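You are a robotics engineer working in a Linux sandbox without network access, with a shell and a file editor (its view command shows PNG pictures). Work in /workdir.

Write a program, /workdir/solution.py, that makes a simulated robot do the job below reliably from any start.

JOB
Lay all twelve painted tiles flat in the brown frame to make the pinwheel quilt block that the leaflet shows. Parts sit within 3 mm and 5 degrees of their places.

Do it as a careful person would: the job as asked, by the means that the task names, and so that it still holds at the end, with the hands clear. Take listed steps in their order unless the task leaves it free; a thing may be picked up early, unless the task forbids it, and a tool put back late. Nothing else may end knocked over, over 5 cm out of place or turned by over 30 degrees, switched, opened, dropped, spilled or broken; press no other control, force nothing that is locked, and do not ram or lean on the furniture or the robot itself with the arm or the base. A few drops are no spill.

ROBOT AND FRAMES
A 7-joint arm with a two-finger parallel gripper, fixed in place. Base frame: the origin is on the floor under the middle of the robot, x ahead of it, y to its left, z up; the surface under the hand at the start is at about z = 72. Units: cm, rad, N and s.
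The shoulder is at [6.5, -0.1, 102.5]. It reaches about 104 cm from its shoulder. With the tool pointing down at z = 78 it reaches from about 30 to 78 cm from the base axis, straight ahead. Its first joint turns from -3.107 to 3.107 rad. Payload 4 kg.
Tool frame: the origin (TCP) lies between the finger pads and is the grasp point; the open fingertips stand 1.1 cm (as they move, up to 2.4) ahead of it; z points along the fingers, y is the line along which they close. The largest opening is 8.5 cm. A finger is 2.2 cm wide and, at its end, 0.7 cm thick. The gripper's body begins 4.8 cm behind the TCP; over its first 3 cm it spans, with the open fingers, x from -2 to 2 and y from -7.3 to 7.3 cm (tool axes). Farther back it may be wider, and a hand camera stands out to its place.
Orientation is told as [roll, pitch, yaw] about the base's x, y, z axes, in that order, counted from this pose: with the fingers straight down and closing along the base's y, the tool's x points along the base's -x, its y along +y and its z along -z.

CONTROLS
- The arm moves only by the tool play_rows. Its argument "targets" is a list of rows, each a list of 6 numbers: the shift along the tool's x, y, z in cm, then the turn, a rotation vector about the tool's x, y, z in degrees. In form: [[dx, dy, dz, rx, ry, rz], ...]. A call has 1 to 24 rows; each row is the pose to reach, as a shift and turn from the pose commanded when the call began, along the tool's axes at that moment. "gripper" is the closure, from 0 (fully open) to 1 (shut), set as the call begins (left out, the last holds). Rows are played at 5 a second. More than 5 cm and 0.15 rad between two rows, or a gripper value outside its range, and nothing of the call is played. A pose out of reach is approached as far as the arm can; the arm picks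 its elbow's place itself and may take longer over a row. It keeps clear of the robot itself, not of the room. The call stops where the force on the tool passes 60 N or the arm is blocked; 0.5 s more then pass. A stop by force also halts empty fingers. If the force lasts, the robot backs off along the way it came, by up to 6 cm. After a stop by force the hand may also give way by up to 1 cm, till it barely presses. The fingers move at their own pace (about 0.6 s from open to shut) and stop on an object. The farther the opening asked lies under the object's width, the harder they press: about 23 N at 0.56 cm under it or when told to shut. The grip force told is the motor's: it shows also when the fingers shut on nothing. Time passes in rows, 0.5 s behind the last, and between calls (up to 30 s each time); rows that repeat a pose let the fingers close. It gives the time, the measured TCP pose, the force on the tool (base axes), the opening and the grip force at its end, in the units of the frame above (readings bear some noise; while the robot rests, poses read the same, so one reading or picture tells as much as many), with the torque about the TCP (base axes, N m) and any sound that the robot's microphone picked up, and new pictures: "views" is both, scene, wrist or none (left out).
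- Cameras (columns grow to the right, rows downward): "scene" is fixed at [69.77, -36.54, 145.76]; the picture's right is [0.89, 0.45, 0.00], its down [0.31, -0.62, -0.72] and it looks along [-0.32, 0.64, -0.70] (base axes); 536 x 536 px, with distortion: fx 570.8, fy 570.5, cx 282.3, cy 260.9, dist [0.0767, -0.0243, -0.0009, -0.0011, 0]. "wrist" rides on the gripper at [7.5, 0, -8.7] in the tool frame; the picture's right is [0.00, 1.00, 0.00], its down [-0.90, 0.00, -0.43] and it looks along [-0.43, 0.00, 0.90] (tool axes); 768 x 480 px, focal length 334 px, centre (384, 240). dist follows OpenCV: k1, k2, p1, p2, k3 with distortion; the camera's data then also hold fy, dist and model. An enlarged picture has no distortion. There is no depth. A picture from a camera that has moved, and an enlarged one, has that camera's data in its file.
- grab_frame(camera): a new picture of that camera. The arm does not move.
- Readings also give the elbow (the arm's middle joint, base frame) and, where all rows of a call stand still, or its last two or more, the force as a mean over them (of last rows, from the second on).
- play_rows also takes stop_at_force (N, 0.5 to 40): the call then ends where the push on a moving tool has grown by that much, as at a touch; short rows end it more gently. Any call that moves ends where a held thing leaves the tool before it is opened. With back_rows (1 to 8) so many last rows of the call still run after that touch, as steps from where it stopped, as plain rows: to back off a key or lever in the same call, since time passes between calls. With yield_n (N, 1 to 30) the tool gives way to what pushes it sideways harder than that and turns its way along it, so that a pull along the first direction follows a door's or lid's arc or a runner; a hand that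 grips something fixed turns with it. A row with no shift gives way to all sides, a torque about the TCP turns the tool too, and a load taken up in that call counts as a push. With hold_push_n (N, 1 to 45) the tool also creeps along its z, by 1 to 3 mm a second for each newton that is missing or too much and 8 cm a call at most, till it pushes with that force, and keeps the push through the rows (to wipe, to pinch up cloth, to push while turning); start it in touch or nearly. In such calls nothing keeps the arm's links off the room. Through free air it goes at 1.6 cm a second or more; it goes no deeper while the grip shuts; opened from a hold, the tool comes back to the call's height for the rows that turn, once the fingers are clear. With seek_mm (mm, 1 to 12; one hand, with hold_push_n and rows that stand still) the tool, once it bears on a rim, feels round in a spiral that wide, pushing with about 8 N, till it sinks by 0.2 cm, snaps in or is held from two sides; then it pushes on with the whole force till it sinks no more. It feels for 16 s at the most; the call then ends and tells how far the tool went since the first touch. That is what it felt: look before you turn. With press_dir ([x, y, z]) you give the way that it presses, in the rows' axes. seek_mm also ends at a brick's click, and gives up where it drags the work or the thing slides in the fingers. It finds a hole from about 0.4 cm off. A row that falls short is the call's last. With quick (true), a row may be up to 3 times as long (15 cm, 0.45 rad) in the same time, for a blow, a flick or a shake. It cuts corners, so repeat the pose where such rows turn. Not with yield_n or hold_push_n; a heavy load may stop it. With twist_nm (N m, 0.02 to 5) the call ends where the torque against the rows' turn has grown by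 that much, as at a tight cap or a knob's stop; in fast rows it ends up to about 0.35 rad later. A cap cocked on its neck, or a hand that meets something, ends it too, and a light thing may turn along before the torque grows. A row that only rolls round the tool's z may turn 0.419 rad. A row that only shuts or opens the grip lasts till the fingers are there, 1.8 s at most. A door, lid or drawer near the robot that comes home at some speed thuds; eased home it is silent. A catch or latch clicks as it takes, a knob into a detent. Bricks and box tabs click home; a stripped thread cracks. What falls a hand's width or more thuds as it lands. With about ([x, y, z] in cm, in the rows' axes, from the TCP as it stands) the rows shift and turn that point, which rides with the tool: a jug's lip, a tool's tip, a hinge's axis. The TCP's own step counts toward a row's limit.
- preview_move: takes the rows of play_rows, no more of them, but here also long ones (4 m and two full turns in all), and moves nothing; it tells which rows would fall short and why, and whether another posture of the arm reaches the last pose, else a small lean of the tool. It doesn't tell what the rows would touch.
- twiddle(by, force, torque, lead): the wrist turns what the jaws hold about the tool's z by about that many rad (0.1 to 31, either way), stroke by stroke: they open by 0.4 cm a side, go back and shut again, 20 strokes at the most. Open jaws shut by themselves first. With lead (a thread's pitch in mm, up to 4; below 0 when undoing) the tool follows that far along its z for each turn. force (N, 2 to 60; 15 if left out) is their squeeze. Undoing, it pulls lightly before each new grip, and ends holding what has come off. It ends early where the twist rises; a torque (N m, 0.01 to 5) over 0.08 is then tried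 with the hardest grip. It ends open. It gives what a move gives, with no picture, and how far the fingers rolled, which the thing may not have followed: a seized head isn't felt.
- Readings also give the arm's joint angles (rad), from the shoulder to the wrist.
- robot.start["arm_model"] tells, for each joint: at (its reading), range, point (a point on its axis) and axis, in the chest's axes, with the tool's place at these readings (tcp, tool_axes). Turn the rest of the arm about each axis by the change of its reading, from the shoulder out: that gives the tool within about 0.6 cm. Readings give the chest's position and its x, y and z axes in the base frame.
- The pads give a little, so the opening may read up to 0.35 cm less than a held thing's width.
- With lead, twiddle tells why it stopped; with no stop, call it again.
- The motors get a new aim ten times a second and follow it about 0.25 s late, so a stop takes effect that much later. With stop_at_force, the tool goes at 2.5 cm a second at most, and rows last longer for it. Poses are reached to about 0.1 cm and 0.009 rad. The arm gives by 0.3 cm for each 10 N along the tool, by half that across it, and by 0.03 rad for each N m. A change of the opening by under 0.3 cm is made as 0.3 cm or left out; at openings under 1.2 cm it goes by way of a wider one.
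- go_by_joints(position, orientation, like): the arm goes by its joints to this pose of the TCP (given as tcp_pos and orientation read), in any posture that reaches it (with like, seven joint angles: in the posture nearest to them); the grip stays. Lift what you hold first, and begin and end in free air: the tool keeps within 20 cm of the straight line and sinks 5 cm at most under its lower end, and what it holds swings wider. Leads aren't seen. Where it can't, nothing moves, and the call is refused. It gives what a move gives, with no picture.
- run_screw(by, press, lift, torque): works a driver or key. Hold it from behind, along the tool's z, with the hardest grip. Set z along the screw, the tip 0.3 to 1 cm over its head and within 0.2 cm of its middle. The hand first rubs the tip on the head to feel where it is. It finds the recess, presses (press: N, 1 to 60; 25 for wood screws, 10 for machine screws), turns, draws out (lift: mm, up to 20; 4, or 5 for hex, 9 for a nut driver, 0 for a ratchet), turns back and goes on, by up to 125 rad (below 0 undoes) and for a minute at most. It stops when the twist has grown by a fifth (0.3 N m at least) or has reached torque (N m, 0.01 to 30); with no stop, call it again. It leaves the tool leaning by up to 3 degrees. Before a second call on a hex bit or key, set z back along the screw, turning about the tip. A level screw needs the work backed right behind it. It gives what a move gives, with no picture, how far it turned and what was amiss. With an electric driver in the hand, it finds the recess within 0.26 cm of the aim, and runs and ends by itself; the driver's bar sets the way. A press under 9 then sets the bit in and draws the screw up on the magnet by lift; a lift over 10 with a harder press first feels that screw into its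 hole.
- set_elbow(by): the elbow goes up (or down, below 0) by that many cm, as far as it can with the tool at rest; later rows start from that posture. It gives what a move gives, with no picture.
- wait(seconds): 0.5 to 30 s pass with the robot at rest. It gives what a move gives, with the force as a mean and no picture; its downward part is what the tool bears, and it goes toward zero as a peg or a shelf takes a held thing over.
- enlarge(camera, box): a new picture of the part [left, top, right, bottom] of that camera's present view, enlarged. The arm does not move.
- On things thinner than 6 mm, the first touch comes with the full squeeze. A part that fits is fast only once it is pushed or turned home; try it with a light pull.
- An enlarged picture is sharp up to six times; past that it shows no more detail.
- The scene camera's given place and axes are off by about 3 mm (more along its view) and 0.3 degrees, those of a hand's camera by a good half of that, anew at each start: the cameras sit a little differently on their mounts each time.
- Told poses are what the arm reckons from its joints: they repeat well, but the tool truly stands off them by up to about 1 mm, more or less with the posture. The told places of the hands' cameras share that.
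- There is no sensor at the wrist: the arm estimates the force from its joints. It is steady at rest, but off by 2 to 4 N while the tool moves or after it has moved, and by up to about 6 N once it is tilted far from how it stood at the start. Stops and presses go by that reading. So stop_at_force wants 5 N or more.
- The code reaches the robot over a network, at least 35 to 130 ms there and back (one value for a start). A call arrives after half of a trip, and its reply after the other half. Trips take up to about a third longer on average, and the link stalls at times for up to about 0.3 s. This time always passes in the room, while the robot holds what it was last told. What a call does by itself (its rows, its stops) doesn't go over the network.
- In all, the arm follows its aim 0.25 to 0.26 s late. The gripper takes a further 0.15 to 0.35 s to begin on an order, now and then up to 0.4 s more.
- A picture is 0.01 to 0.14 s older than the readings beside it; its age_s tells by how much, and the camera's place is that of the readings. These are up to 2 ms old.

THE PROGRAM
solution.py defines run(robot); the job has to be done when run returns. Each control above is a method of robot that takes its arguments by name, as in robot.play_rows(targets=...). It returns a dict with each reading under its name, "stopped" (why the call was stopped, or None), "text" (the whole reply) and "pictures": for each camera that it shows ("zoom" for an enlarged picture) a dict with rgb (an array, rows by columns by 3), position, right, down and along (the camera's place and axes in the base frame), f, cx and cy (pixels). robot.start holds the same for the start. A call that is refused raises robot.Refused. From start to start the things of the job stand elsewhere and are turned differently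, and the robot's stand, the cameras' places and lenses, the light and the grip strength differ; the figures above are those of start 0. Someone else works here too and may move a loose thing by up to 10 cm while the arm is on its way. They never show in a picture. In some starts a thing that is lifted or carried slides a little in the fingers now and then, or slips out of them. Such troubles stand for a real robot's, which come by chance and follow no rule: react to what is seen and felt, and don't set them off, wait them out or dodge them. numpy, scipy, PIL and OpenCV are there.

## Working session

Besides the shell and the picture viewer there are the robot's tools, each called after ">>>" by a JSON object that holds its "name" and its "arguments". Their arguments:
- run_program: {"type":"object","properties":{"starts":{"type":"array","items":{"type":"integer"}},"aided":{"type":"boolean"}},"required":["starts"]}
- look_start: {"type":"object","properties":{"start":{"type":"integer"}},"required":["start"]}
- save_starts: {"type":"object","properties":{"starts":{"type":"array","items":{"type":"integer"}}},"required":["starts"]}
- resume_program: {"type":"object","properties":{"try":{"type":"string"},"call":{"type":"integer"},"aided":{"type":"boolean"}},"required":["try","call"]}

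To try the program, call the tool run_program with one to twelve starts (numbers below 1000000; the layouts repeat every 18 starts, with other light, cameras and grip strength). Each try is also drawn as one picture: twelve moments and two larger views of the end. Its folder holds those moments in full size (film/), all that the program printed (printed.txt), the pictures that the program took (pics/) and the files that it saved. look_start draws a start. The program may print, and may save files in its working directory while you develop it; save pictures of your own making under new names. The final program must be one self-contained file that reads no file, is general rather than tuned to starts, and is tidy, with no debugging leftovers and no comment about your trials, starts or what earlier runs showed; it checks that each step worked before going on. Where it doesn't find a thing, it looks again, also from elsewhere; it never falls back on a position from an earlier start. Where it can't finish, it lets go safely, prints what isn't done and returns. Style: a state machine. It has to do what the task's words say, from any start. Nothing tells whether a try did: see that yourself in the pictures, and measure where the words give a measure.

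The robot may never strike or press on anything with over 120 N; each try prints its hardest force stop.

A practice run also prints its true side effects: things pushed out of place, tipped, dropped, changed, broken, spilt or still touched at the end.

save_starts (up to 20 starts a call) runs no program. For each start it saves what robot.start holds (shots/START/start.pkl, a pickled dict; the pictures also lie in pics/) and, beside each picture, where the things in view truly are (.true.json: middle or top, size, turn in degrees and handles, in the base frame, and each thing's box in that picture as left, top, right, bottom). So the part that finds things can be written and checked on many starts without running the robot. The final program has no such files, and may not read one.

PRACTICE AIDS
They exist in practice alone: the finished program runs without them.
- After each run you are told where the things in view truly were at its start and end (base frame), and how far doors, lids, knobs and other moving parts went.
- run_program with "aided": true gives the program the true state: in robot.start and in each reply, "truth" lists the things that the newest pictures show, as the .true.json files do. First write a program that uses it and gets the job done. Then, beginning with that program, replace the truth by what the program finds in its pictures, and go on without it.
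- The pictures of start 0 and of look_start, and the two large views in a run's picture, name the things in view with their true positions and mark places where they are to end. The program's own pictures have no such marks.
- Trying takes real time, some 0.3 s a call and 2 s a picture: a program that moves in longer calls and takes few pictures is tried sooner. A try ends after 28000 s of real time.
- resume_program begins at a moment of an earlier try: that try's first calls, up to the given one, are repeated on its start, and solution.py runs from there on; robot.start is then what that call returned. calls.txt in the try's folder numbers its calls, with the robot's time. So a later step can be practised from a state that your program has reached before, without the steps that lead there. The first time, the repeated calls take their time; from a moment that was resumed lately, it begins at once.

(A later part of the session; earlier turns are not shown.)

```bash
cd /workdir && cat src/a_geometry.py src/b_vision.py
```

```text
"""Lay twelve painted tiles into the frame as the pinwheel quilt block of the leaflet.

Lengths are in cm and angles in rad. Tiles, frame, board and leaflet are prisms of known shape
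whose poses are fitted to the edges in the hand camera's pictures. The state machine is class Job.
"""
from collections import Counter, namedtuple
from contextlib import suppress
from copy import copy
from functools import lru_cache
from itertools import product

import cv2
import numpy as np
from scipy.spatial.transform import Rotation

# ---------------------------------------------------------------- the things and the design

THICK = 1.4
PATCH, BORDER, SEAM = 6.0, 2.4, 0.06
FRAME_OUTER, FRAME_INNER = 20.06, 16.9
FRAME_HEIGHT, RIM_HEIGHT = 1.5, 0.7
BOARD_LENGTH, BOARD_WIDTH, BOARD_THICK = 88.0, 29.5, 0.6
LEAFLET_WIDTH, LEAFLET_HEIGHT, LEAFLET_LEAN = 42.0, 30.3, np.radians(30)
TABLE_Z = 72.0
SHIFT_ALLOWED, TURN_ALLOWED = 0.3, np.radians(5)
UP = np.array([0.0, 0.0, 1.0])


def rectangle(length, width):
    return np.array([[-1, -1], [1, -1], [1, 1], [-1, 1]]) * [length / 2, width / 2]


# A tile's origin is the middle of its top face's grip line, and its y axis runs along that line.
TRIANGLE_HEIGHT = PATCH / np.sqrt(2) - SEAM / 2 * (1 + np.sqrt(2))
TRIANGLE = np.array([[-1, -0.5], [1, -0.5], [0, 0.5]]) * TRIANGLE_HEIGHT
STRIP = rectangle(2 * PATCH + BORDER - SEAM, BORDER - SEAM)
OUTLINES = {"blue": STRIP, "red": TRIANGLE, "yellow": TRIANGLE, "cream": TRIANGLE}


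def wrap(angle, period=2 * np.pi):
    return (angle + period / 2) % period - period / 2


def heading(angle):
    return np.array([np.cos(angle), np.sin(angle), 0.0])


def turn(vector):
    return cv2.Rodrigues(np.asarray(vector, float))[0]


def turn_vector(matrix):
    return Rotation.from_matrix(matrix).as_rotvec()


def norm(vector):
    return float(np.linalg.norm(vector))


def ramp(value, low, high):
    return np.clip((value - low) / (high - low), 0.0, 1.0)


def grid(*axes):
    return np.array(list(product(*axes)), float)


class Pose:
    """A place p and axes R. a @ b chains two poses, and a(points) carries points out of a."""

    def __init__(self, p=(0, 0, 0), R=None):
        self.p = np.array(p, float)
        self.R = np.eye(3) if R is None else np.array(R, float)

    @staticmethod
    def level(p, yaw):
        return Pose(p, turn(UP * yaw))

    def __matmul__(self, other):
        return Pose(self(other.p), self.R @ other.R)

    def __call__(self, points):
        return np.asarray(points, float) @ self.R.T + self.p

    def inverse(self):
        return Pose(-self.R.T @ self.p, self.R.T)

    def moved(self, shift, spin=(0, 0, 0)):
        return Pose(self.p + shift, turn(spin) @ self.R)

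    def step_to(self, other):
        return np.r_[other.p - self.p, turn_vector(other.R @ self.R.T)]

    def flat_at(self, z):
        return Pose.level((*self.p[:2], z), self.yaw)

    @property
    def yaw(self):
        return float(np.arctan2(self.R[1, 0] - self.R[0, 1], self.R[0, 0] + self.R[1, 1]))

    @property
    def tilt(self):
        return float(np.arccos(np.clip(self.R[2, 2], -1, 1)))


def spun(angle):
    return Pose.level((0, 0, 0), angle)


def outward_normals(outline):
    sides = np.roll(outline, -1, -2) - outline
    return sides[..., ::-1] * [1, -1] / np.linalg.norm(sides, axis=-1, keepdims=True)


def gap_between(outlines, other):
    """The gap between each of some convex outlines and another one; negative where they overlap."""
    def beyond(a, b):
        offsets = b[..., None, :, :] - a[..., :, None, :]
        return (offsets * outward_normals(a)[..., None, :]).sum(-1).min(-1).max(-1)

    return np.maximum(beyond(outlines, other), beyond(other, outlines))


class Prism:
    """A convex outline, counter-clockwise, that reaches from its pose down by its depth."""

    def __init__(self, colour, outline, depth, pose):
        self.colour, self.outline, self.depth, self.pose = colour, outline, depth, pose
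        self.normals = outward_normals(outline)
        self.offsets = (self.normals * outline).sum(1)

    def top(self):
        return self.pose(np.c_[self.outline, np.zeros(len(self.outline))])

    def corners(self):
        return np.vstack([self.top(), self.top() - self.pose.R[:, 2] * self.depth])

    def footprint(self):
        return cv2.convexHull(self.corners()[:, :2].astype(np.float32))[:, 0].astype(float)

    def rims(self):
        """The top face's edges as (start, end, height of the wall under it)."""
        return [(a, b, self.depth) for a, b in zip(self.outline, np.roll(self.outline, -1, 0))]

    def parts(self):
        return [self]

    def heights_over_faces(self, points, margin=0.0):
        local = self.pose.inverse()(np.atleast_2d(points))
        sides = local[:, :2] @ self.normals.T - self.offsets
        return np.c_[sides, local[:, 2], -self.depth - local[:, 2]] - margin

    def distance(self, points):
        """A lower bound of the points' distance from the prism; negative inside it."""
        return self.heights_over_faces(points).max(1)

    def entries(self, starts, ends, margin):
        """The share of the way from each start to its end at which the prism begins; infinite if it is missed."""
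        start, end = self.heights_over_faces(starts, margin), self.heights_over_faces(ends, margin)
        rate = end - start
        rate[np.abs(rate) < 1e-9] = 1e-9
        crossing = -start / rate
        enter = np.where(rate < 0, crossing, 0.0).max(1)
        leave = np.where(rate > 0, crossing, 1.0).min(1)
        return np.where(enter < leave, enter, np.inf)

    def hides(self, eye, points, margin=0.0):
        return self.entries(eye, points, margin) < 1

    def room_under(self, points, margin):
        """How far each point can sink until it meets the prism, taken as wider by the margin."""
        return self.entries(points + UP * 10, points - UP * 30, margin) * 40 - 10 + margin


def room_over(solids, points, margin=-0.15):
    return np.min([solid.room_under(points, margin) for solid in solids], axis=0)


class Tile(Prism):
    def __init__(self, colour, pose):
        super().__init__(colour, OUTLINES[colour], THICK, pose)

    @property
    def stands(self):
        return self.pose.tilt > 0.7

    @property
    def width(self):
        return THICK if self.stands else float(np.ptp(self.outline[:, 1]))

    def grip_line(self):
        """The grip line's pose in the tile's axes. A standing tile is gripped by its faces, over its middle."""
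        if not self.stands:
            return Pose()
        up = -np.r_[self.normals[(self.normals @ self.pose.R[2, :2]).argmin()], 0]
        return Pose(np.r_[self.outline.mean(0), -THICK / 2] + up * BORDER / 2, np.c_[np.cross(UP, up), UP, up])

    def middle(self):
        return self.corners().mean(0)

    def sole(self):
        """Points along the edges of the face that is turned down."""
        corners = self.corners()
        low = corners[corners[:, 2].argsort()[:4]] if self.stands else corners[len(self.outline):]
        return np.linspace(low[:, None], low[None], 15).reshape(-1, 3)

    def turned(self, spin):
        """The pose after a turn about the tile's middle."""
        return Pose(self.middle(), turn(spin)) @ Pose(self.pose.p - self.middle(), self.pose.R)

    def ways(self, pose):
        """The poses that look the same: a strip may lie either way round."""
        return [pose, pose @ spun(np.pi)] if self.colour == "blue" else [pose]

    def lookalikes(self, pose):
        """The poses that a partly seen triangle may be taken for: a sharp corner with its two sides swapped."""
        a, b = np.c_[TRIANGLE[:2], np.zeros(2)]
        swap = Pose(a) @ spun(-np.pi * 3 / 4) @ Pose(-b)
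        return [] if self.colour == "blue" or self.stands else [pose @ swap, pose @ swap.inverse()]

    def face_points(self):
        """Points spread over the top face, away from its edges."""
        points = grid(np.arange(-7, 7.1, 0.5), np.arange(-2, 2.1, 0.5), [0])
        return self.pose(points[(points[:, :2] @ self.normals.T - self.offsets).max(1) < -0.3])


class Frame(Prism):
    """The frame. Its origin is level with the rim, and its y axis points to the leaflet."""

    def __init__(self, pose):
        super().__init__("brown", rectangle(FRAME_OUTER, FRAME_OUTER), FRAME_HEIGHT, pose)

    def rims(self):
        inner = rectangle(FRAME_INNER, FRAME_INNER)
        return super().rims() + [(b, a, RIM_HEIGHT) for a, b in zip(inner, np.roll(inner, -1, 0))]

    def rails(self):
        rail = rectangle(FRAME_OUTER, (FRAME_OUTER - FRAME_INNER) / 2) + [0, (FRAME_OUTER + FRAME_INNER) / 4]
        return [Prism("brown", rail, FRAME_HEIGHT, self.pose @ spun(k * np.pi / 2)) for k in range(4)]

    def parts(self):
        floor = Prism("wood", self.outline, FRAME_HEIGHT - RIM_HEIGHT, self.pose.moved(-UP * RIM_HEIGHT))
        return self.rails() + [floor]


def leaflet_on(foot):
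    """The leaflet with the room behind it, from the level pose of its lower edge's middle."""
    sheet = foot @ Pose(R=turn((np.pi / 2 - LEAFLET_LEAN, 0, 0))) @ Pose((0, LEAFLET_HEIGHT / 2, 0))
    return Prism("cream", rectangle(LEAFLET_WIDTH, LEAFLET_HEIGHT), 20.0, sheet)


# A tile's place in the frame's axes, and the aim for it, a little farther out to widen the last gaps.
Slot = namedtuple("Slot", "colour place aim")


def slots(colour, quarters, x, y, yaw, outward):
    place = Pose.level((x, y, THICK - RIM_HEIGHT), yaw)
    return [Slot(colour, spun(k * np.pi / 2) @ place, spun(k * np.pi / 2) @ place.moved((*outward, 0)))
            for k in quarters]


DESIGN = (slots("blue", range(4), BORDER / 2, PATCH + BORDER / 2, 0, (0.06, 0.1))
          + slots("red", (1, 3), -PATCH / 4, PATCH * 3 / 4, -np.pi / 4, (0, 0.11))
          + slots("yellow", (0, 2), -PATCH / 4, PATCH * 3 / 4, -np.pi / 4, (0, 0.11))
          + slots("cream", range(4), PATCH / 4, PATCH * 3 / 4, np.pi / 4, (0.05, 0.02)))

# ---------------------------------------------------------------- the hand's shape

FINGER_WIDTH = 2.2
DOWN = np.diag([1.0, -1.0, -1.0])
CAMERA = np.array([7.5, 0.0, -8.7])
HAND_BODY = np.vstack([grid((-2.5, 2.5), (-7.5, 0, 7.5), (-4.8, -9)), grid((6, 10), (-4.5, 0, 4.5), (-7, -12)),
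                       grid((-5, 5), (-5, 5), (-12, -18, -24, -30))])


def hand_down(p, facing):
    """The tool pointing down, with its camera standing out in the direction of the angle facing."""
    return Pose.level(p, facing) @ Pose(R=DOWN)


def facing_of(tool):
    return Pose(R=tool.R @ DOWN).yaw


def fingertip_lead(opening):
    """How far the fingertips stand ahead of the TCP; they swing on a link."""
    return float(np.sqrt(5.75 ** 2 - (opening / 2 - 0.55) ** 2) - 3.32)


def finger_points(opening):
    """Points on the ends of both fingers, in tool axes."""
    pad = grid(np.linspace(-0.5, 0.5, 5) * FINGER_WIDTH, (0.05, 0.4, 0.75), (0, -1))
    back = np.vstack([grid((-0.8, 0, 0.8), [1.2], [-0.3]), grid((-0.8, 0, 0.8), [1.5], (-1.2, -2.4))])
    finger = np.vstack([pad, back]) + [0, opening / 2, fingertip_lead(opening)]
    return np.vstack([finger, finger * [1, -1, 1]])


def hand_blocks(opening):
    """Corner points, in tool axes, of convex blocks that enclose the fingers and the palm."""
    half, tip = opening / 2, fingertip_lead(opening)

    def slab(x, inner, outer, z):
        return [[sx * x, y, z] for sx in (-1, 1) for y in (inner, outer)]

    finger = [slab(1.1, half, half + 0.75, tip) + slab(1.1, half, half + 0.75, tip - 3.8),
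              slab(0.8, half + 0.3, half + 1.3, tip - 0.2) + slab(0.8, half + 0.3, half + 1.9, tip - 4.0),
              slab(2.0, half + 0.2, half + 2.0, tip - 3.6) + slab(2.0, 0.7, 7.3, -6.5)]
    palm = slab(3.0, -3.5, 3.5, -5.4) + slab(3.0, -3.5, 3.5, -7.0)
    return [np.array(block) * [1, side, 1] for block in finger for side in (-1, 1)] + [np.array(palm)]

# ---------------------------------------------------------------- seeing

USUAL_GREY = np.log(np.array([96.0, 103.0, 109.0]) / 255)
GAMMA = 2.2
EDGE_INSET = 0.024  # Edges are rounded, so they show this far inside the outline.

# How far a fit may shift a body along its x, y, z and turn it about them, and its search widths.
BLOCK_SPREAD = (0.3, 0.3, 0.08, 0.002, 0.002, 0.02)
PUSHED_SPREAD = (1.0, 1.0, 0.08, 0.002, 0.002, 0.1)
FLAT_SPREAD = (0.3, 0.3, 0.01, 0.002, 0.002, 0.05)
HELD_SPREAD = (0.5, 0.1, 0.3, 0.01, 0.15, 0.015)
RESTING_SPREAD = (1.0, 1.0, 0.05, 0.005, 0.005, 0.3)
LOOSE_SPREAD = (1.0, 1.0, 0.6, 0.2, 0.2, 0.3)
SLANTS = np.array([(0.22, 0, 0), (-0.22, 0, 0), (0, 0.2, 0), (0, -0.2, 0), (0.6, 0, 0), (-0.6, 0, 0)])
FINE_REACHES = (0.3, 0.15, 0.1, 0.06, 0.05)


def colour_share(colour, shades):
    """How surely log colours, taken relative to the board's grey, are of the named paint."""
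    light = shades[..., 1]
    red, blue = shades[..., 0] - light, shades[..., 2] - light
    warmth = red - blue / 2
    if colour == "blue":
        return ramp(blue - red, 0.25, 0.45) * ramp(light, -1.6, -1.3)
    if colour == "red":
        return ramp(red + blue, 0.3, 0.5)
    if colour == "yellow":
        return ramp(-blue - 1.5 * red, 0.15, 0.35) * ramp(light, -0.5, -0.2)
    if colour == "cream":
        return ramp(warmth, 0.29, 0.22) * ramp(warmth, 0.02, 0.07) * ramp(light, 0.2, 0.45)
    if colour == "brown":
        return ramp(warmth, 0.12, 0.24) * ramp(light, 0.4, 0.22) * ramp(red + blue, 0.5, 0.3)
    if colour == "paper":
        return ramp(warmth, 0.26, 0.17) * ramp(warmth, 0.07, 0.13) * ramp(light, 0.0, 0.2)
    if colour == "wood":
        return ramp(warmth, 0.15, 0.25) * ramp(light, 0.1, 0.3)
    return ramp(np.hypot(red, blue), 0.15, 0.08) * ramp(light, -0.9, -0.6) * ramp(light, 0.55, 0.4)


def sample(image, uv):
    flat = np.asarray(uv, np.float32).reshape(-1, uv.shape[-2], 2)
    values = cv2.remap(image, flat, None, cv2.INTER_LINEAR)
    return values.reshape(uv.shape[:-1] + image.shape[2:])


class View:
    """A picture with its camera. mount is the true camera's pose in the told camera's axes."""

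    def __init__(self, picture, grey=USUAL_GREY, mount=Pose()):
        rgb = np.ascontiguousarray(picture["rgb"])
        self.f = float(picture["f"])
        self.centre = np.array([picture["cx"], picture["cy"]]) - 0.5
        if picture.get("dist") is not None:
            ideal = np.array([[self.f, 0, self.centre[0]], [0, self.f, self.centre[1]], [0, 0, 1]])
            real = ideal.copy()
            real[1, 1] = picture.get("fy", self.f)
            rgb = cv2.undistort(rgb, real, np.asarray(picture["dist"], float), None, ideal)
        axes = np.column_stack([picture["right"], picture["down"], picture["along"]])
        self.told = Pose(picture["position"], Rotation.from_matrix(axes).as_matrix())
        self.camera = self.told @ mount
        self.light = cv2.GaussianBlur(((rgb.astype(np.float32) + 4) / 255) ** GAMMA, (0, 0), 0.7)
        self.grey = grey
        self.clear = np.zeros(rgb.shape[:2], np.float32)
        self.clear[2:-2, 2:-2] = 1

    def project(self, points):
< truncated lines 377-448 >
...] > best[0]:
            best = (float(score[at]), Pose.level(plan.points[at], yaw))
    return best


def spot_leaflet(views, frame_pose):
    """The leaflet behind the frame that best has paper inside its lower rim and none outside."""
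    def lower_rim(inset):
        sides = grid(np.array([-1, 1]) * (LEAFLET_WIDTH / 2 - inset), np.arange(1, 14.0), [0])
        return np.vstack([grid(np.arange(-20, 20.1, 1.5), [inset], [0]), sides]) - [0, LEAFLET_HEIGHT / 2, 0]

    def contrast(leaflets):
        rims = np.array([leaflet.pose(np.vstack([lower_rim(0.5), lower_rim(-0.7)])) for leaflet in leaflets])
        total = 0
        for view in views:
            (inside, outside), seen = (np.split(values, 2, axis=1) for values in view.paint("paper", rims))
            total = total + ((inside - outside) * seen[0] * seen[1]).sum(1)
        return total

    best = np.array([0.0, 17.0, 0.0])
    for stride, counts in ((np.array([1.0, 0.7, 0.035]), (12, 7, 6)), (np.array([0.3, 0.2, 0.01]), (4, 4, 4))):
        places = best + grid(*(range(-count, count + 1) for count in counts)) * stride
        leaflets = [leaflet_on(frame_pose @ Pose.level((x, y, -FRAME_HEIGHT - BOARD_THICK), yaw))
                    for x, y, yaw in places]
        scores = contrast(leaflets)
        best = places[scores.argmax()]
    return leaflets[scores.argmax()]


@lru_cache(maxsize=None)
def stances(colour, standing):
    """A tile in all the ways it can lie, or stand on a side, on a floor one thickness under the origin."""
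    sides = outward_normals(OUTLINES[colour])[::2 if colour == "blue" else 1]
    tips = [np.cross((*side, 0), -UP) * np.pi / 2 for side in sides] if standing else [np.zeros(3)]
    yaws = np.radians(np.arange(0, 180, 3) if colour == "blue" else np.arange(0, 360, 6))
    tiles = [Tile(colour, spun(yaw) @ Pose(R=turn(tip))) for tip, yaw in product(tips, yaws)]
    return [Tile(colour, tile.pose.moved(-UP * (THICK + tile.corners()[:, 2].min()))) for tile in tiles]


def spot_tiles(view, plan, colour, standing, known):
    """Tiles of a colour that match the plan, apart from the known things: a list of (score, tile)."""
    share, open_to_view, eye = plan.share(colour), plan.seen.copy(), view.camera.p
    patch = share > 0
    on_table = eye + (plan.points[patch] - eye) * (eye[2] - TABLE_Z) / (eye[2] - plan.pose.p[2])
    for thing in known:
        open_to_view[patch] &= ~thing.hides(eye, on_table, 0.15)
    share *= open_to_view
    solid = cv2.morphologyEx((share > 0.5).astype(np.uint8), cv2.MORPH_OPEN, np.ones((3, 3), np.uint8))
    radius, rim = int(10 / plan.cell) if colour == "blue" else int(7.5 / plan.cell), round(0.7 / plan.cell)
    _, labels, boxes, _ = cv2.connectedComponentsWithStats(solid)
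    found = []
    for label, (left, top, width, height, area) in enumerate(boxes[1:], 1):
        if not 5 < area * plan.cell ** 2 < (70 if standing else 260):
            continue
        window = np.s_[max(top - 3 * rim, 0):top + height + 3 * rim, max(left - 3 * rim, 0):left + width + 3 * rim]
        part = share[window] * np.isin(labels[window], (0, label))
        seen, points = open_to_view[window].astype(np.float32), plan.points[window]
        ray = plan.points[top + height // 2, left + width // 2] - eye
        stencils = []
        for tile in stances(colour, standing):
            if tile.pose.R[:, 2] @ ray < 0:
                shadow = tile.corners() - ray * tile.corners()[:, 2:] / (ray[2] + tile.corners()[:, 2:])
                body = plan.stencil(shadow, radius)
                around = cv2.dilate(body, np.ones((2 * rim + 1,) * 2, np.uint8)) - body
                bright = plan.stencil(tile.top(), radius) if colour == "cream" and not standing else body
                stencils.append((tile.pose, bright, around))
        while part.sum() * plan.cell ** 2 > 5:
            scores = np.array([mean_under(body, part, seen, 0.65) - mean_under(around, part, seen, 0.5)
                               for _, body, around in stencils])
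            index, *at = np.unravel_index(scores.argmax(), scores.shape)
            if scores.max() < 0.5:
                break
            tile = Tile(colour, stencils[index][0].moved(points[tuple(at)]))
            found.append((float(scores.max()), tile))
            part *= ~tile.hides(eye, points.reshape(-1, 3), 0.3).reshape(part.shape)
    return found


def resting(tile, eye, solids):
    """The pose in which a level tile, slid along the line of sight, comes to rest on the solids."""
    slopes, ray = grid(*[np.sinh(np.linspace(-2.5, 2.5, 41)) / 10] * 2), tile.middle() - eye
    for _ in range(2):
        points = tile.sole()
        drops = (room_over(solids, points) + slopes @ (points - tile.middle())[:, :2].T).min(1)
        tile = Tile(tile.colour, tile.pose.moved(-ray * drops.max() / ray[2]))
    along_x, along_y = np.arctan(slopes[drops.argmax()])
    return tile.turned((along_y, -along_x, 0))


def edge_samples(view, body, others, spacing):
    """Points on the body's visible edges, with the edges' directions and which are top edges."""
    points, directions, on_top, wall_widths = [], [], [], []
    eye = body.pose.inverse()(view.camera.p)
    for a, b, wall in body.rims():
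        length = norm(b - a)
        count = max(3, int(length / spacing))
        along = np.r_[b - a, 0] / length
        top = np.r_[a, 0] + np.cross(UP, along) * EDGE_INSET + np.linspace(0.35, length - 0.35, count)[:, None] * along
        facing = bool((eye[:2] - a) @ [along[1], -along[0]] > 0)
        upper = [(0.0, 1)] if eye[2] > 1.0 else [(0.0, -1)] * facing
        for drop, sense in upper + [(wall, 1)] * facing:
            points.append(top - UP * drop)
            directions.append(np.tile(along * sense, (count, 1)))
            on_top.append(np.full(count, drop == 0 and sense > 0))
            wall_widths.append(np.full(count, wall * facing))
    points, directions = body.pose(np.vstack(points)), np.vstack(directions) @ body.pose.R.T
    on_top, wall_widths = np.concatenate(on_top), np.concatenate(wall_widths)
    keep = np.ones(len(points), bool)
    for other in others:
        if other is not body and norm(other.pose.p - body.pose.p) < 24:
            for part in other.parts():
                raised = part.pose.p[2] > points[:, 2] + 0.3
                keep &= ~part.hides(view.camera.p, points + UP * 0.2 * ~raised[:, None], 0.12)
    return points[keep], directions[keep], on_top[keep], wall_widths[keep]


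def measure_edges(view, body, others, reach):
    """Find the body's edges in the view within about reach of where they should be.

    Returns the edge points, for each the vector whose product with a shift of the point is its
    shift across the edge, the shift that the picture asks for, and a weight from 0 to 1.
    """
    scale = view.f / max(norm(body.pose.p - view.camera.p), 5.0)
    points, directions, on_top, walls = edge_samples(view, body, others, max(0.45, 7 / scale))
    if not len(points):
        return points, points, np.zeros(0), np.zeros(0)
    uv = view.project(points)
    tangent = view.project(points + directions * 0.01) - uv
    tangent /= np.linalg.norm(tangent, axis=1)[:, None] + 1e-12
    normal = np.c_[-tangent[:, 1], tangent[:, 0]]
    wall_px = np.abs(((view.project(points - body.pose.R[:, 2] * walls[:, None]) - uv) * normal).sum(1))
    spread = max(reach * scale, 1.2)
    offsets = np.arange(-np.ceil(2 * spread + 4), np.ceil(2 * spread + 4) + 0.1, 0.5)
    pixels = (uv[:, None, None] + offsets[None, :, None, None] * normal[:, None, None]
              + np.arange(-3, 4, 1.5)[None, None, :, None] * tangent[:, None, None]).reshape(len(uv), -1, 2)
    seen = (sample(view.clear, pixels) > 0.99).reshape(len(uv), len(offsets), -1).all(2)
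    profile = sample(view.light, pixels).reshape(len(uv), len(offsets), -1, 3).mean(2)
    shades = view.shade_of(profile)
    paint = colour_share(body.colour, shades)

    def shifted(values, steps):
        return values[:, np.clip(np.arange(len(offsets)) + steps, 0, len(offsets) - 1)]

    slope = np.linalg.norm(shifted(profile, 1) - shifted(profile, -1), axis=2)
    contrast = np.linalg.norm(shifted(shades, 3) - shifted(shades, -3), axis=2)
    peak = (slope >= shifted(slope, 1)) & (slope > shifted(slope, -1)) & shifted(seen, 3) & shifted(seen, -4)
    inside, outside = shifted(paint, -4), shifted(paint, 4)
    inner_end = shifted(shades, -8) + shifted(shades, -6) - 2 * shifted(shades, -4)
    plain = np.exp(-(np.linalg.norm(inner_end, axis=2) / 0.45) ** 2)
    strength = contrast ** 2 / (contrast ** 2 + 0.1 ** 2)
    both_painted = (on_top & (wall_px > 3))[:, None] & (body.colour in ("blue", "red", "yellow"))
    suits = np.where(both_painted, 0.3 + 0.7 * outside, 1 - 0.5 * outside) * (0.25 + 0.75 * inside)
    if body.colour == "cream":
        bare = colour_share("grey", shades)
        suits = np.where(on_top[:, None], suits, 0.7 - 0.5 * shifted(bare, -4))
        suits *= 1 - 0.7 * shifted(bare, 4) * (on_top & (wall_px > 4))[:, None]
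    score = peak * strength * suits * np.where(on_top[:, None], 0.3 + 0.7 * plain, 1.0)
    score *= np.exp(-0.5 * (offsets / spread) ** 2)
    rows, best = np.arange(len(uv)), np.clip(score.argmax(1), 1, len(offsets) - 2)
    before, at, after = (slope[rows, best + k] for k in (-1, 0, 1))
    fine = np.clip(0.5 * (before - after) / np.minimum(before - 2 * at + after, -1e-6), -0.5, 0.5)
    miss = offsets[best] + 0.5 * fine
    weight = np.minimum(score[rows, best] * 2, 1.0)
    usable = seen[:, len(offsets) // 2 - 4] & seen[:, len(offsets) // 2 + 3] & (on_top | (wall_px > 3))
    local = view.camera.inverse()(points)
    across = np.c_[normal, -(normal * local[:, :2]).sum(1) / local[:, 2]] @ view.camera.R.T
    across *= (view.f / local[:, 2] / scale)[:, None]
    return points[usable], across[usable], miss[usable] / scale, weight[usable]


def solve_step(jacobian, miss, weight, reach, prior_offset, prior_spread):
    """One robust least-squares step, held to a prior that lies prior_offset away."""
    noise, stiffness = max(reach / 2, 0.03), 1 / np.asarray(prior_spread) ** 2
    step = np.zeros(jacobian.shape[1])
    for width in (2.0, 1.0, 0.7):
        rest = (miss - jacobian @ step) / (noise * width)
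        rows = jacobian.T * (weight / (1 + rest ** 2) / (2 * noise) ** 2)
        step = np.linalg.solve(rows @ jacobian + np.diag(stiffness), rows @ miss + stiffness * prior_offset)
    return step


def fit(bodies, views, others, spread, reaches):
    """Move the bodies as one until their edges match the views.

    spread tells how far they may shift along, and turn about, the first body's axes.
    Returns the share of their visible edges that match, and the number of points that do.
    """
    lead, first = bodies[0], bodies[0].pose
    axes = np.kron(np.eye(2), first.R if first.tilt < 0.7 else np.eye(3))
    for reach in reaches:
        found = [measure_edges(view, body, others, reach) for view in views for body in bodies]
        points, across, miss, weight = map(np.concatenate, zip(*found))
        if len(points) < 6:
            return 0.0, 0
        jacobian = np.c_[across, np.cross(points - lead.pose.p, across)] @ axes
        step = solve_step(jacobian, miss, weight, reach, lead.pose.step_to(first) @ axes, spread)
        change = Pose(lead.pose.p).moved(*(axes @ step).reshape(2, 3)) @ Pose(-lead.pose.p)
        for body in bodies:
            body.pose = change @ body.pose
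    matching = (weight > 0.3) & (np.abs(miss - jacobian @ step) < max(reach, 0.06))
    return float(matching.mean()), int(matching.sum())


def fit_from(tile, starts, views, others, spread, good=0.9, supports=()):
    """Fit a tile from one starting pose after another, until it matches well. Returns the best share.

    With supports, which are sets of solids, a pose counts less the farther it is from resting on one set.
    """
    best = (-1.0, tile.pose)
    for start in starts:
        tile.pose = start
        share, count = fit([tile], views, others, spread, (0.45, 0.3, 0.2, 0.12, 0.08, 0.05))
        share *= min(count / 10, 1.0)
        if supports:
            share -= 0.4 * ramp(min(abs(room_over(solids, tile.sole()).min()) for solids in supports), 0.3, 1.3)
        if share > best[0] + 0.03:
            best = (share, tile.pose)
        if share >= good:
            break
    tile.pose = best[1]
    return best[0]


def fit_block(bodies, view, others):
    """Fit the frame, alone or with its tiles, where it was; if that matches poorly, farther off. Returns the share."""
    starts = [body.pose for body in bodies]
    share = fit(bodies, [view], others, BLOCK_SPREAD, FINE_REACHES)[0]
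    if share < 0.9:
        pushed = [copy(body) for body in bodies]
        for body, start in zip(pushed, starts):
            body.pose = start
        others = [other for other in others if other not in bodies] + pushed
        pushed_share = fit(pushed, [view], others, PUSHED_SPREAD, (1.0, 0.6, 0.4) + FINE_REACHES)[0]
        if pushed_share > share + 0.05:
            share = pushed_share
            for body, twin in zip(bodies, pushed):
                body.pose = twin.pose
    return share


def locate_frame(view, rim_z, height_spread):
    """The frame's pose, up to quarter turns, wherever it shows in the view; else None."""
    score, guess = spot_frame(view, rim_z)
    frame, spread = Frame(guess), (1, 1, height_spread, 0.002, 0.002, 0.1)
    if score > 0.35 and fit([frame], [view], [], spread, (0.6, 0.4, 0.2, 0.1))[0] > 0.45:
        return frame.pose
    return None


def calibrate(frame, views):
    """Fit the hand camera's mount and the frame's place together. Returns (mount, matching share).

    Each view may be off a little by itself too, as the arm's joints are.
    """
    count, first = len(views), frame.pose
    spread = [0.3] * 3 + [0.006] * 3 + [3, 3, 0.01, 0.001, 0.001, 0.3] + ([0.03] * 3 + [0.0005] * 3) * count
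    values = np.zeros(len(spread))
    for reach in (0.4, 0.3, 0.2, 0.1, 0.06, 0.05, 0.05):
        jacobians, misses, weights = [], [], []
        for index, view in enumerate(views):
            points, across, miss, weight = measure_edges(view, frame, [], reach)
            by_camera = -np.c_[across @ view.told.R, np.cross(points - view.camera.p, across) @ view.told.R]
            by_frame = np.c_[across, np.cross(points - frame.pose.p, across)]
            jacobians.append(np.c_[by_camera, by_frame, np.kron(np.eye(count)[index], by_camera)])
            misses.append(miss)
            weights.append(weight)
        miss, weight = np.concatenate(misses), np.concatenate(weights)
        values += solve_step(np.vstack(jacobians), miss, weight, reach, -values, spread)
        frame.pose = first.moved(values[6:9], values[9:12])
        for view, own in zip(views, values[12:].reshape(count, 6) + values[:6]):
            view.camera = view.told @ Pose(own[:3], turn(own[3:]))
    return Pose(values[:3], turn(values[3:6])), float(((weight > 0.3) & (np.abs(miss) < 0.1)).mean())
```

```bash
cd /workdir && cat src/c_arm.py src/d_table.py
```

```text
# ---------------------------------------------------------------- the arm

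WIDE_OPEN = 8.5
WRIST_REACH = (25.6, 72.4)
SWING_LIMIT = 2.65
TOUCH_FORCE = 6


class Stopped(Exception):
    """A move through free air was refused or did not arrive."""


class Arm:
    """The arm and its gripper. Rows count from the commanded pose, which aim keeps track of."""

    def __init__(self, robot):
        self.robot = robot
        model = robot.start["arm_model"]
        joints = np.array(model["point"])
        self.shoulder = np.r_[joints[0, :2], joints[1, 2]] + robot.start["chest position"]
        self.wrist = -UP * norm(joints[5] - model["tcp"])
        self.read(robot.start)
        self.aim = self.pose

    def read(self, reply):
        axes = Rotation.from_euler("xyz", reply["orientation"]).as_matrix() @ turn(UP * np.pi) @ DOWN
        self.pose = Pose(reply["tcp_pos"], axes)
        self.opening, self.squeeze, self.joints = reply["gripper_width"], reply["finger_force"], reply["joint angles"]

    def call(self, control, **arguments):
        try:
            reply = control(**arguments)
        except self.robot.Refused as refusal:
            raise Stopped from refusal
        self.read(reply)
        return reply

    def azimuth(self, point):
        return float(np.arctan2(point[1] - self.shoulder[1], point[0] - self.shoulder[0]))

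    def swing(self, tool):
        """The last joint's angle, about: zero with the camera on the side away from the robot."""
        return wrap(facing_of(tool) - self.azimuth(tool.p))

    def strain(self, tool):
        """Zero for an easy pose, one at the limit of the arm's reach or of its last joint."""
        reach = norm(tool(self.wrist) - self.shoulder)
        return max(0.0, 1 - (reach - WRIST_REACH[0]) / 3, 1 - (WRIST_REACH[1] - reach) / 3,
                   1 - (SWING_LIMIT - abs(self.swing(tool))) / 0.6)

    def way(self, start, goal, stride):
        """Poses along the straight line, turning the way that keeps the last joint in its range."""
        spin = self.swing(goal) - self.swing(start) + wrap(self.azimuth(goal.p) - self.azimuth(start.p))
        leans = [turn_vector(end.R @ hand_down(end.p, facing_of(end)).R.T) for end in (start, goal)]
        count = int(max(norm(goal.p - start.p) / stride, (abs(spin) + norm(leans[1] - leans[0])) / 0.14)) + 1
        return [hand_down(start.p, facing_of(start) + spin * share).moved(
            (goal.p - start.p) * share, leans[0] + (leans[1] - leans[0]) * share)
            for share in np.arange(1, count + 1) / count]

    def play(self, poses, **options):
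        """Go through the poses. Returns whether the last one was reached."""
        for first in range(0, len(poses), 24):
            batch = poses[first:first + 24]
            steps = [self.aim.inverse() @ pose for pose in batch]
            rows = [[*step.p.tolist(), *np.degrees(turn_vector(step.R)).tolist()] for step in steps]
            reply = self.call(self.robot.play_rows, targets=rows, **options)
            error = batch[-1].step_to(self.pose)
            if reply["stopped"] or norm(error[:3]) > 1.0 or norm(error[3:]) > 0.06:
                self.aim = self.pose
                return False
            self.aim = batch[-1].moved(error[:3] / 4, error[3:] / 4)
        return True

    def move(self, *goals, stride=4.0, opening=None):
        """Go through free air by way of the goals, and come to rest."""
        poses = [self.aim]
        for goal in goals:
            poses += self.way(poses[-1], goal, stride)
        options = {} if opening is None else {"gripper": self.closure(opening)}
        if not self.play(poses[1:] + poses[-1:], **options):
            raise Stopped

    def creep(self, *goals, stride=0.2, force=TOUCH_FORCE):
        """Go slowly by way of the goals. Returns False if a touch ended the move."""
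        poses = [self.aim]
        for goal in goals:
            poses += self.way(poses[-1], goal, stride)
        return self.play(poses[1:], stop_at_force=force)

    def unfold(self, goal):
        """Go to a pose high over the table, in the posture with the elbow up."""
        angles = Rotation.from_matrix(goal.R @ DOWN @ turn(UP * np.pi)).as_euler("xyz")
        posture = [self.azimuth(goal.p), 0.35, 0.0, 1.55, 0.0, 1.25, self.swing(goal)]
        self.call(self.robot.go_by_joints, position=goal.p.tolist(), orientation=angles.tolist(), like=posture)
        self.aim = self.pose

    def untwist(self):
        """If the wrist has flipped over or is at its end, ease it back while rising, and take the usual posture."""
        if abs(self.joints[4]) < 1.7 and abs(self.joints[6]) < 3.0:
            return
        start, azimuth = self.aim, self.azimuth(self.aim.p)
        goal = hand_down((*(self.shoulder + 42 * heading(azimuth))[:2], TABLE_Z + 38), azimuth)
        shift, spin = goal.p - start.p, -UP * np.clip(self.joints[6], -1.0, 1.0)
        if not self.play([start.moved(shift * share * [share, share, 1], spin * share)
                          for share in np.arange(1, 25) / 24]):
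            raise Stopped
        self.unfold(goal)

    @staticmethod
    def closure(opening):
        return float(np.clip(1 - opening / WIDE_OPEN, 0, 1))

    def grip(self, opening):
        self.play([self.aim], gripper=self.closure(opening))

    @property
    def loaded(self):
        return self.opening > 0.8 and self.squeeze > 5

    def picture(self, camera="wrist", box=None):
        if box:
            return self.robot.enlarge(camera=camera, box=box)["pictures"]["zoom"]
        return self.robot.grab_frame(camera=camera)["pictures"][camera]


# ---------------------------------------------------------------- the table as last seen

class Table:
    """The frame, the board, the leaflet, the loose tiles, and the tiles laid, by their slot's number."""

    def __init__(self, frame_pose):
        self.frame, self.rim_z = Frame(frame_pose), frame_pose.p[2]
        outline = rectangle(BOARD_LENGTH, BOARD_WIDTH)
        self.board = Prism("grey", outline, BOARD_THICK, frame_pose.moved(-UP * FRAME_HEIGHT))
        self.leaflet = None
        self.loose, self.laid, self.known_flat = [], {}, set()

    @property
    def seat_z(self):
        """The height of the top of a tile that lies flat in the frame."""
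        return self.frame.pose.p[2] - RIM_HEIGHT + THICK

    def aim(self, number):
        return self.frame.pose @ DESIGN[number].aim

    def place(self, number):
        return self.frame.pose @ DESIGN[number].place

    def block(self):
        return [self.frame, *self.laid.values()]

    def things(self):
        return self.block() + self.loose

    def solids(self, near, but=None):
        """The convex parts that fingers or a tile could meet around a point."""
        top = Prism("wood", rectangle(400, 400), 5.0, self.board.pose.moved(-UP * BOARD_THICK))
        close = [thing for thing in self.things() if thing is not but and thing.distance(near)[0] < 14]
        return [top, self.board] + [part for thing in close for part in thing.parts()]

    def highest(self):
        return max(self.seat_z, *(thing.corners()[:, 2].max() for thing in self.things()))

    def bare_board(self):
        points = self.board.pose(grid(np.arange(-41, 42.0), np.arange(-12, 13.0), [0]))
        return points[self.frame.distance(points) > 1.5]

    def beyond_board(self, points):
        """How far the points reach out over the board's edge; negative if they are all over the board."""
        return self.board.heights_over_faces(points)[:, :-2].max()

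    def strays(self):
        """The loose tiles that lie in or on the frame."""
        return [tile for tile in self.loose if gap_between(tile.footprint(), self.frame.footprint()) < -0.3]

    def nearest(self, colour, point, within):
        tiles = [tile for tile in self.loose if tile.colour == colour and norm(tile.pose.p - point) < within]
        return min(tiles, key=lambda tile: norm(tile.pose.p - point), default=None)

    def twins(self, tile):
        """The loose tiles of a tile's colour that take up the same place."""
        return [old for old in self.loose if old.colour == tile.colour
                and np.median(old.distance(np.linspace(tile.corners(), tile.middle(), 4).reshape(-1, 3))) < 0.9]

    def is_raised(self, tile):
        return tile.top()[:, 2].max() > self.seat_z + 0.3

    def misplacement(self, number):
        """How far a laid tile is from its place, as a share of what is allowed."""
        tile = self.laid[number]
        off = self.place(number).inverse() @ tile.pose
        line = grid([0], (-tile.width / 2, 0), [0])
        shift = np.linalg.norm((off(line) - line)[:, :2], axis=1).max()
        return np.inf if self.is_raised(tile) else max(shift / SHIFT_ALLOWED, abs(off.yaw) / TURN_ALLOWED)

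    def put_frame(self, pose):
        """Give the frame a new pose; the tiles in it go along."""
        step = self.frame.pose.step_to(pose)
        change = Pose(pose.p, turn(step[3:])) @ Pose(-self.frame.pose.p)
        for body in self.block():
            body.pose = change @ body.pose

    def refit_block(self, view, held=()):
        """Fit the frame and the tiles in it as one. Returns whether they match the view."""
        self.put_frame(self.frame.pose.flat_at(self.rim_z))
        return fit_block(self.block(), view, self.things() + list(held)) > 0.55

    def refit(self, tile, views, held=()):
        """Fit a loose tile as it would rest on what is under it; else at any slant, which counts for less."""
        last, others, twins = tile.pose, self.block() + list(held), self.twins(tile)
        under = [solid for solid in self.solids(last.p, tile) if solid not in twins]
        level = Tile(tile.colour, last if tile.stands else tile.turned(np.cross(last.R[:, 2], UP)))
        fixed = [solid for solid in under if solid not in self.loose]
        rests = [resting(level, views[-1].camera.p, solids) for solids in (fixed, under)]
        starts = rests[:1 + (rests[1].p[2] > rests[0].p[2])] + level.lookalikes(rests[0])
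        share = fit_from(tile, starts, views, others, RESTING_SPREAD)
        if share < 0.9:
            free = Tile(tile.colour, rests[0])
            starts = [tile.pose, last] + [free.turned(last.R @ slant).moved(UP * norm(slant)) for slant in SLANTS]
            free_share = fit_from(free, starts, views, others, LOOSE_SPREAD, supports=(fixed, under)) - 0.1
            if free_share > share:
                tile.pose, share = free.pose, free_share
        return share

    def refit_laid(self, views):
        """Fit each laid tile by itself, and strike off those that no longer show at their slots."""
        for number, tile in list(self.laid.items()):
            others, last = [thing for thing in self.things() if thing is not tile], tile.pose
            share = fit_from(tile, [last.flat_at(self.seat_z), self.aim(number)], views, others, FLAT_SPREAD, 0.8)
            if share > 0.9:
                self.known_flat.add(tile)
            if share < (0.5 if tile in self.known_flat else 0.8):
                lifted = Tile(tile.colour, last.flat_at(self.seat_z + 0.6))
                starts = [last, lifted.pose] + [lifted.turned(last.R @ slant) for slant in SLANTS[:4]]
                lifted_share = fit_from(lifted, starts, views, others, LOOSE_SPREAD)
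                if lifted_share > share + 0.12 and self.is_raised(lifted):
                    tile.pose, share = lifted.pose, lifted_share
            if share < 0.45 or self.is_gone(views[-1], tile):
                del self.laid[number]

    def adopt(self, number):
        """Count a stray as laid if it has sunk into the frame close to this slot. Returns whether one has."""
        for tile in self.strays():
            sunk = not tile.stands and tile.corners()[:, 2].min() < self.seat_z - THICK + 0.6
            for pose in tile.ways(tile.pose):
                off = self.place(number).inverse() @ pose
                if sunk and tile.colour == DESIGN[number].colour and norm(off.p[:2]) < 1.5 and abs(off.yaw) < 0.35:
                    self.loose.remove(tile)
                    tile.pose, self.laid[number] = pose, tile
                    return True
        return False

    def take_up(self, tile):
        """Count a tile as loose, also if it was laid."""
        self.laid = {number: other for number, other in self.laid.items() if other is not tile}
        self.loose = [other for other in self.loose if other is not tile] + [tile]
        self.known_flat.discard(tile)

    def is_gone(self, view, tile, held=()):
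        """Whether the tile's place is in sight and does not show its colour."""
        points = tile.face_points()
        share, seen = view.paint(tile.colour, points)
        for other in [*self.loose, *held]:
            if other is not tile:
                seen &= ~other.hides(view.camera.p, points + UP * 0.3)
        return seen.mean() > 0.4 and share[seen].mean() < 0.4

    def take_stock(self, view, centre, radius, held=()):
        """Bring the loose tiles around a point up to date with a view."""
        self.loose = [tile for tile in self.loose
                      if norm(tile.pose.p - centre) > radius or not self.is_gone(view, tile, held)]
        plans = [Plan(view, Pose((*centre[:2], self.board.pose.p[2] + THICK)), radius + 7, radius + 7, 0.25)]
        if self.laid:
            plans.append(Plan(view, self.frame.pose.flat_at(self.seat_z + THICK), 14, 14, 0.25))
        shares = {}
        for standing, plan, colour in product((False, True), plans, OUTLINES):
            known = [tile for tile, share in shares.items() if share > 0.9] + [self.leaflet, *held]
            known += [tile for tile in self.laid.values() if tile.colour == colour]
            for score, tile in spot_tiles(view, plan, colour, standing, known):
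                if norm((tile.pose.p - centre)[:2]) > radius:
                    continue
                share = shares[tile] = self.refit(tile, [view], held)
                around = tile.corners()[:, None] + grid((-0.7, 0.7), (-0.7, 0.7), [0])
                twins, whole = self.twins(tile), view.paint(colour, around)[1].all()
                if score + share < 1.25 or tile.stands and (share < 0.8 or not whole):
                    continue
                if all(whole and share > shares.get(twin, 0.75) + 0.05 for twin in twins):
                    self.loose = [old for old in self.loose if old not in twins] + [tile]

    def roomiest(self, number, rails=False):
        """The pose nearest a slot's aim that leaves ample room to the tiles around it, or the most room.

        With rails, the room to the frame's rim counts, and the tiles may be brushed.
        """
        aim, outline = self.aim(number), OUTLINES[DESIGN[number].colour]
        around = [(tile, 0.2 * rails) for tile in self.laid.values()]
        around += [(rail, 0.0) for rail in self.frame.rails() if rails]
        around = [(aim.inverse()(body.top())[:, :2], give) for body, give in around]
        around = [(other, give) for other, give in around if gap_between(outline, other) < 1.0]
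        best = np.zeros(3)
        for stride in (0.1, 0.03, 0.01):
            steps = best + grid(range(-4, 5), range(-4, 5), range(-2, 3)) * [stride, stride, stride / 6]
            across = np.c_[-outline[:, 1], outline[:, 0]]
            outlines = outline + steps[:, None, :2] + steps[:, None, 2:] * across
            room = np.full(len(steps), 0.3)
            for other, give in around:
                room = np.minimum(room, gap_between(outlines, other) + give)
            best = steps[(room - 0.1 * np.linalg.norm(steps * [1, 1, 8], axis=1)).argmax()]
        return aim @ Pose.level((*best[:2], 0), best[2])
```

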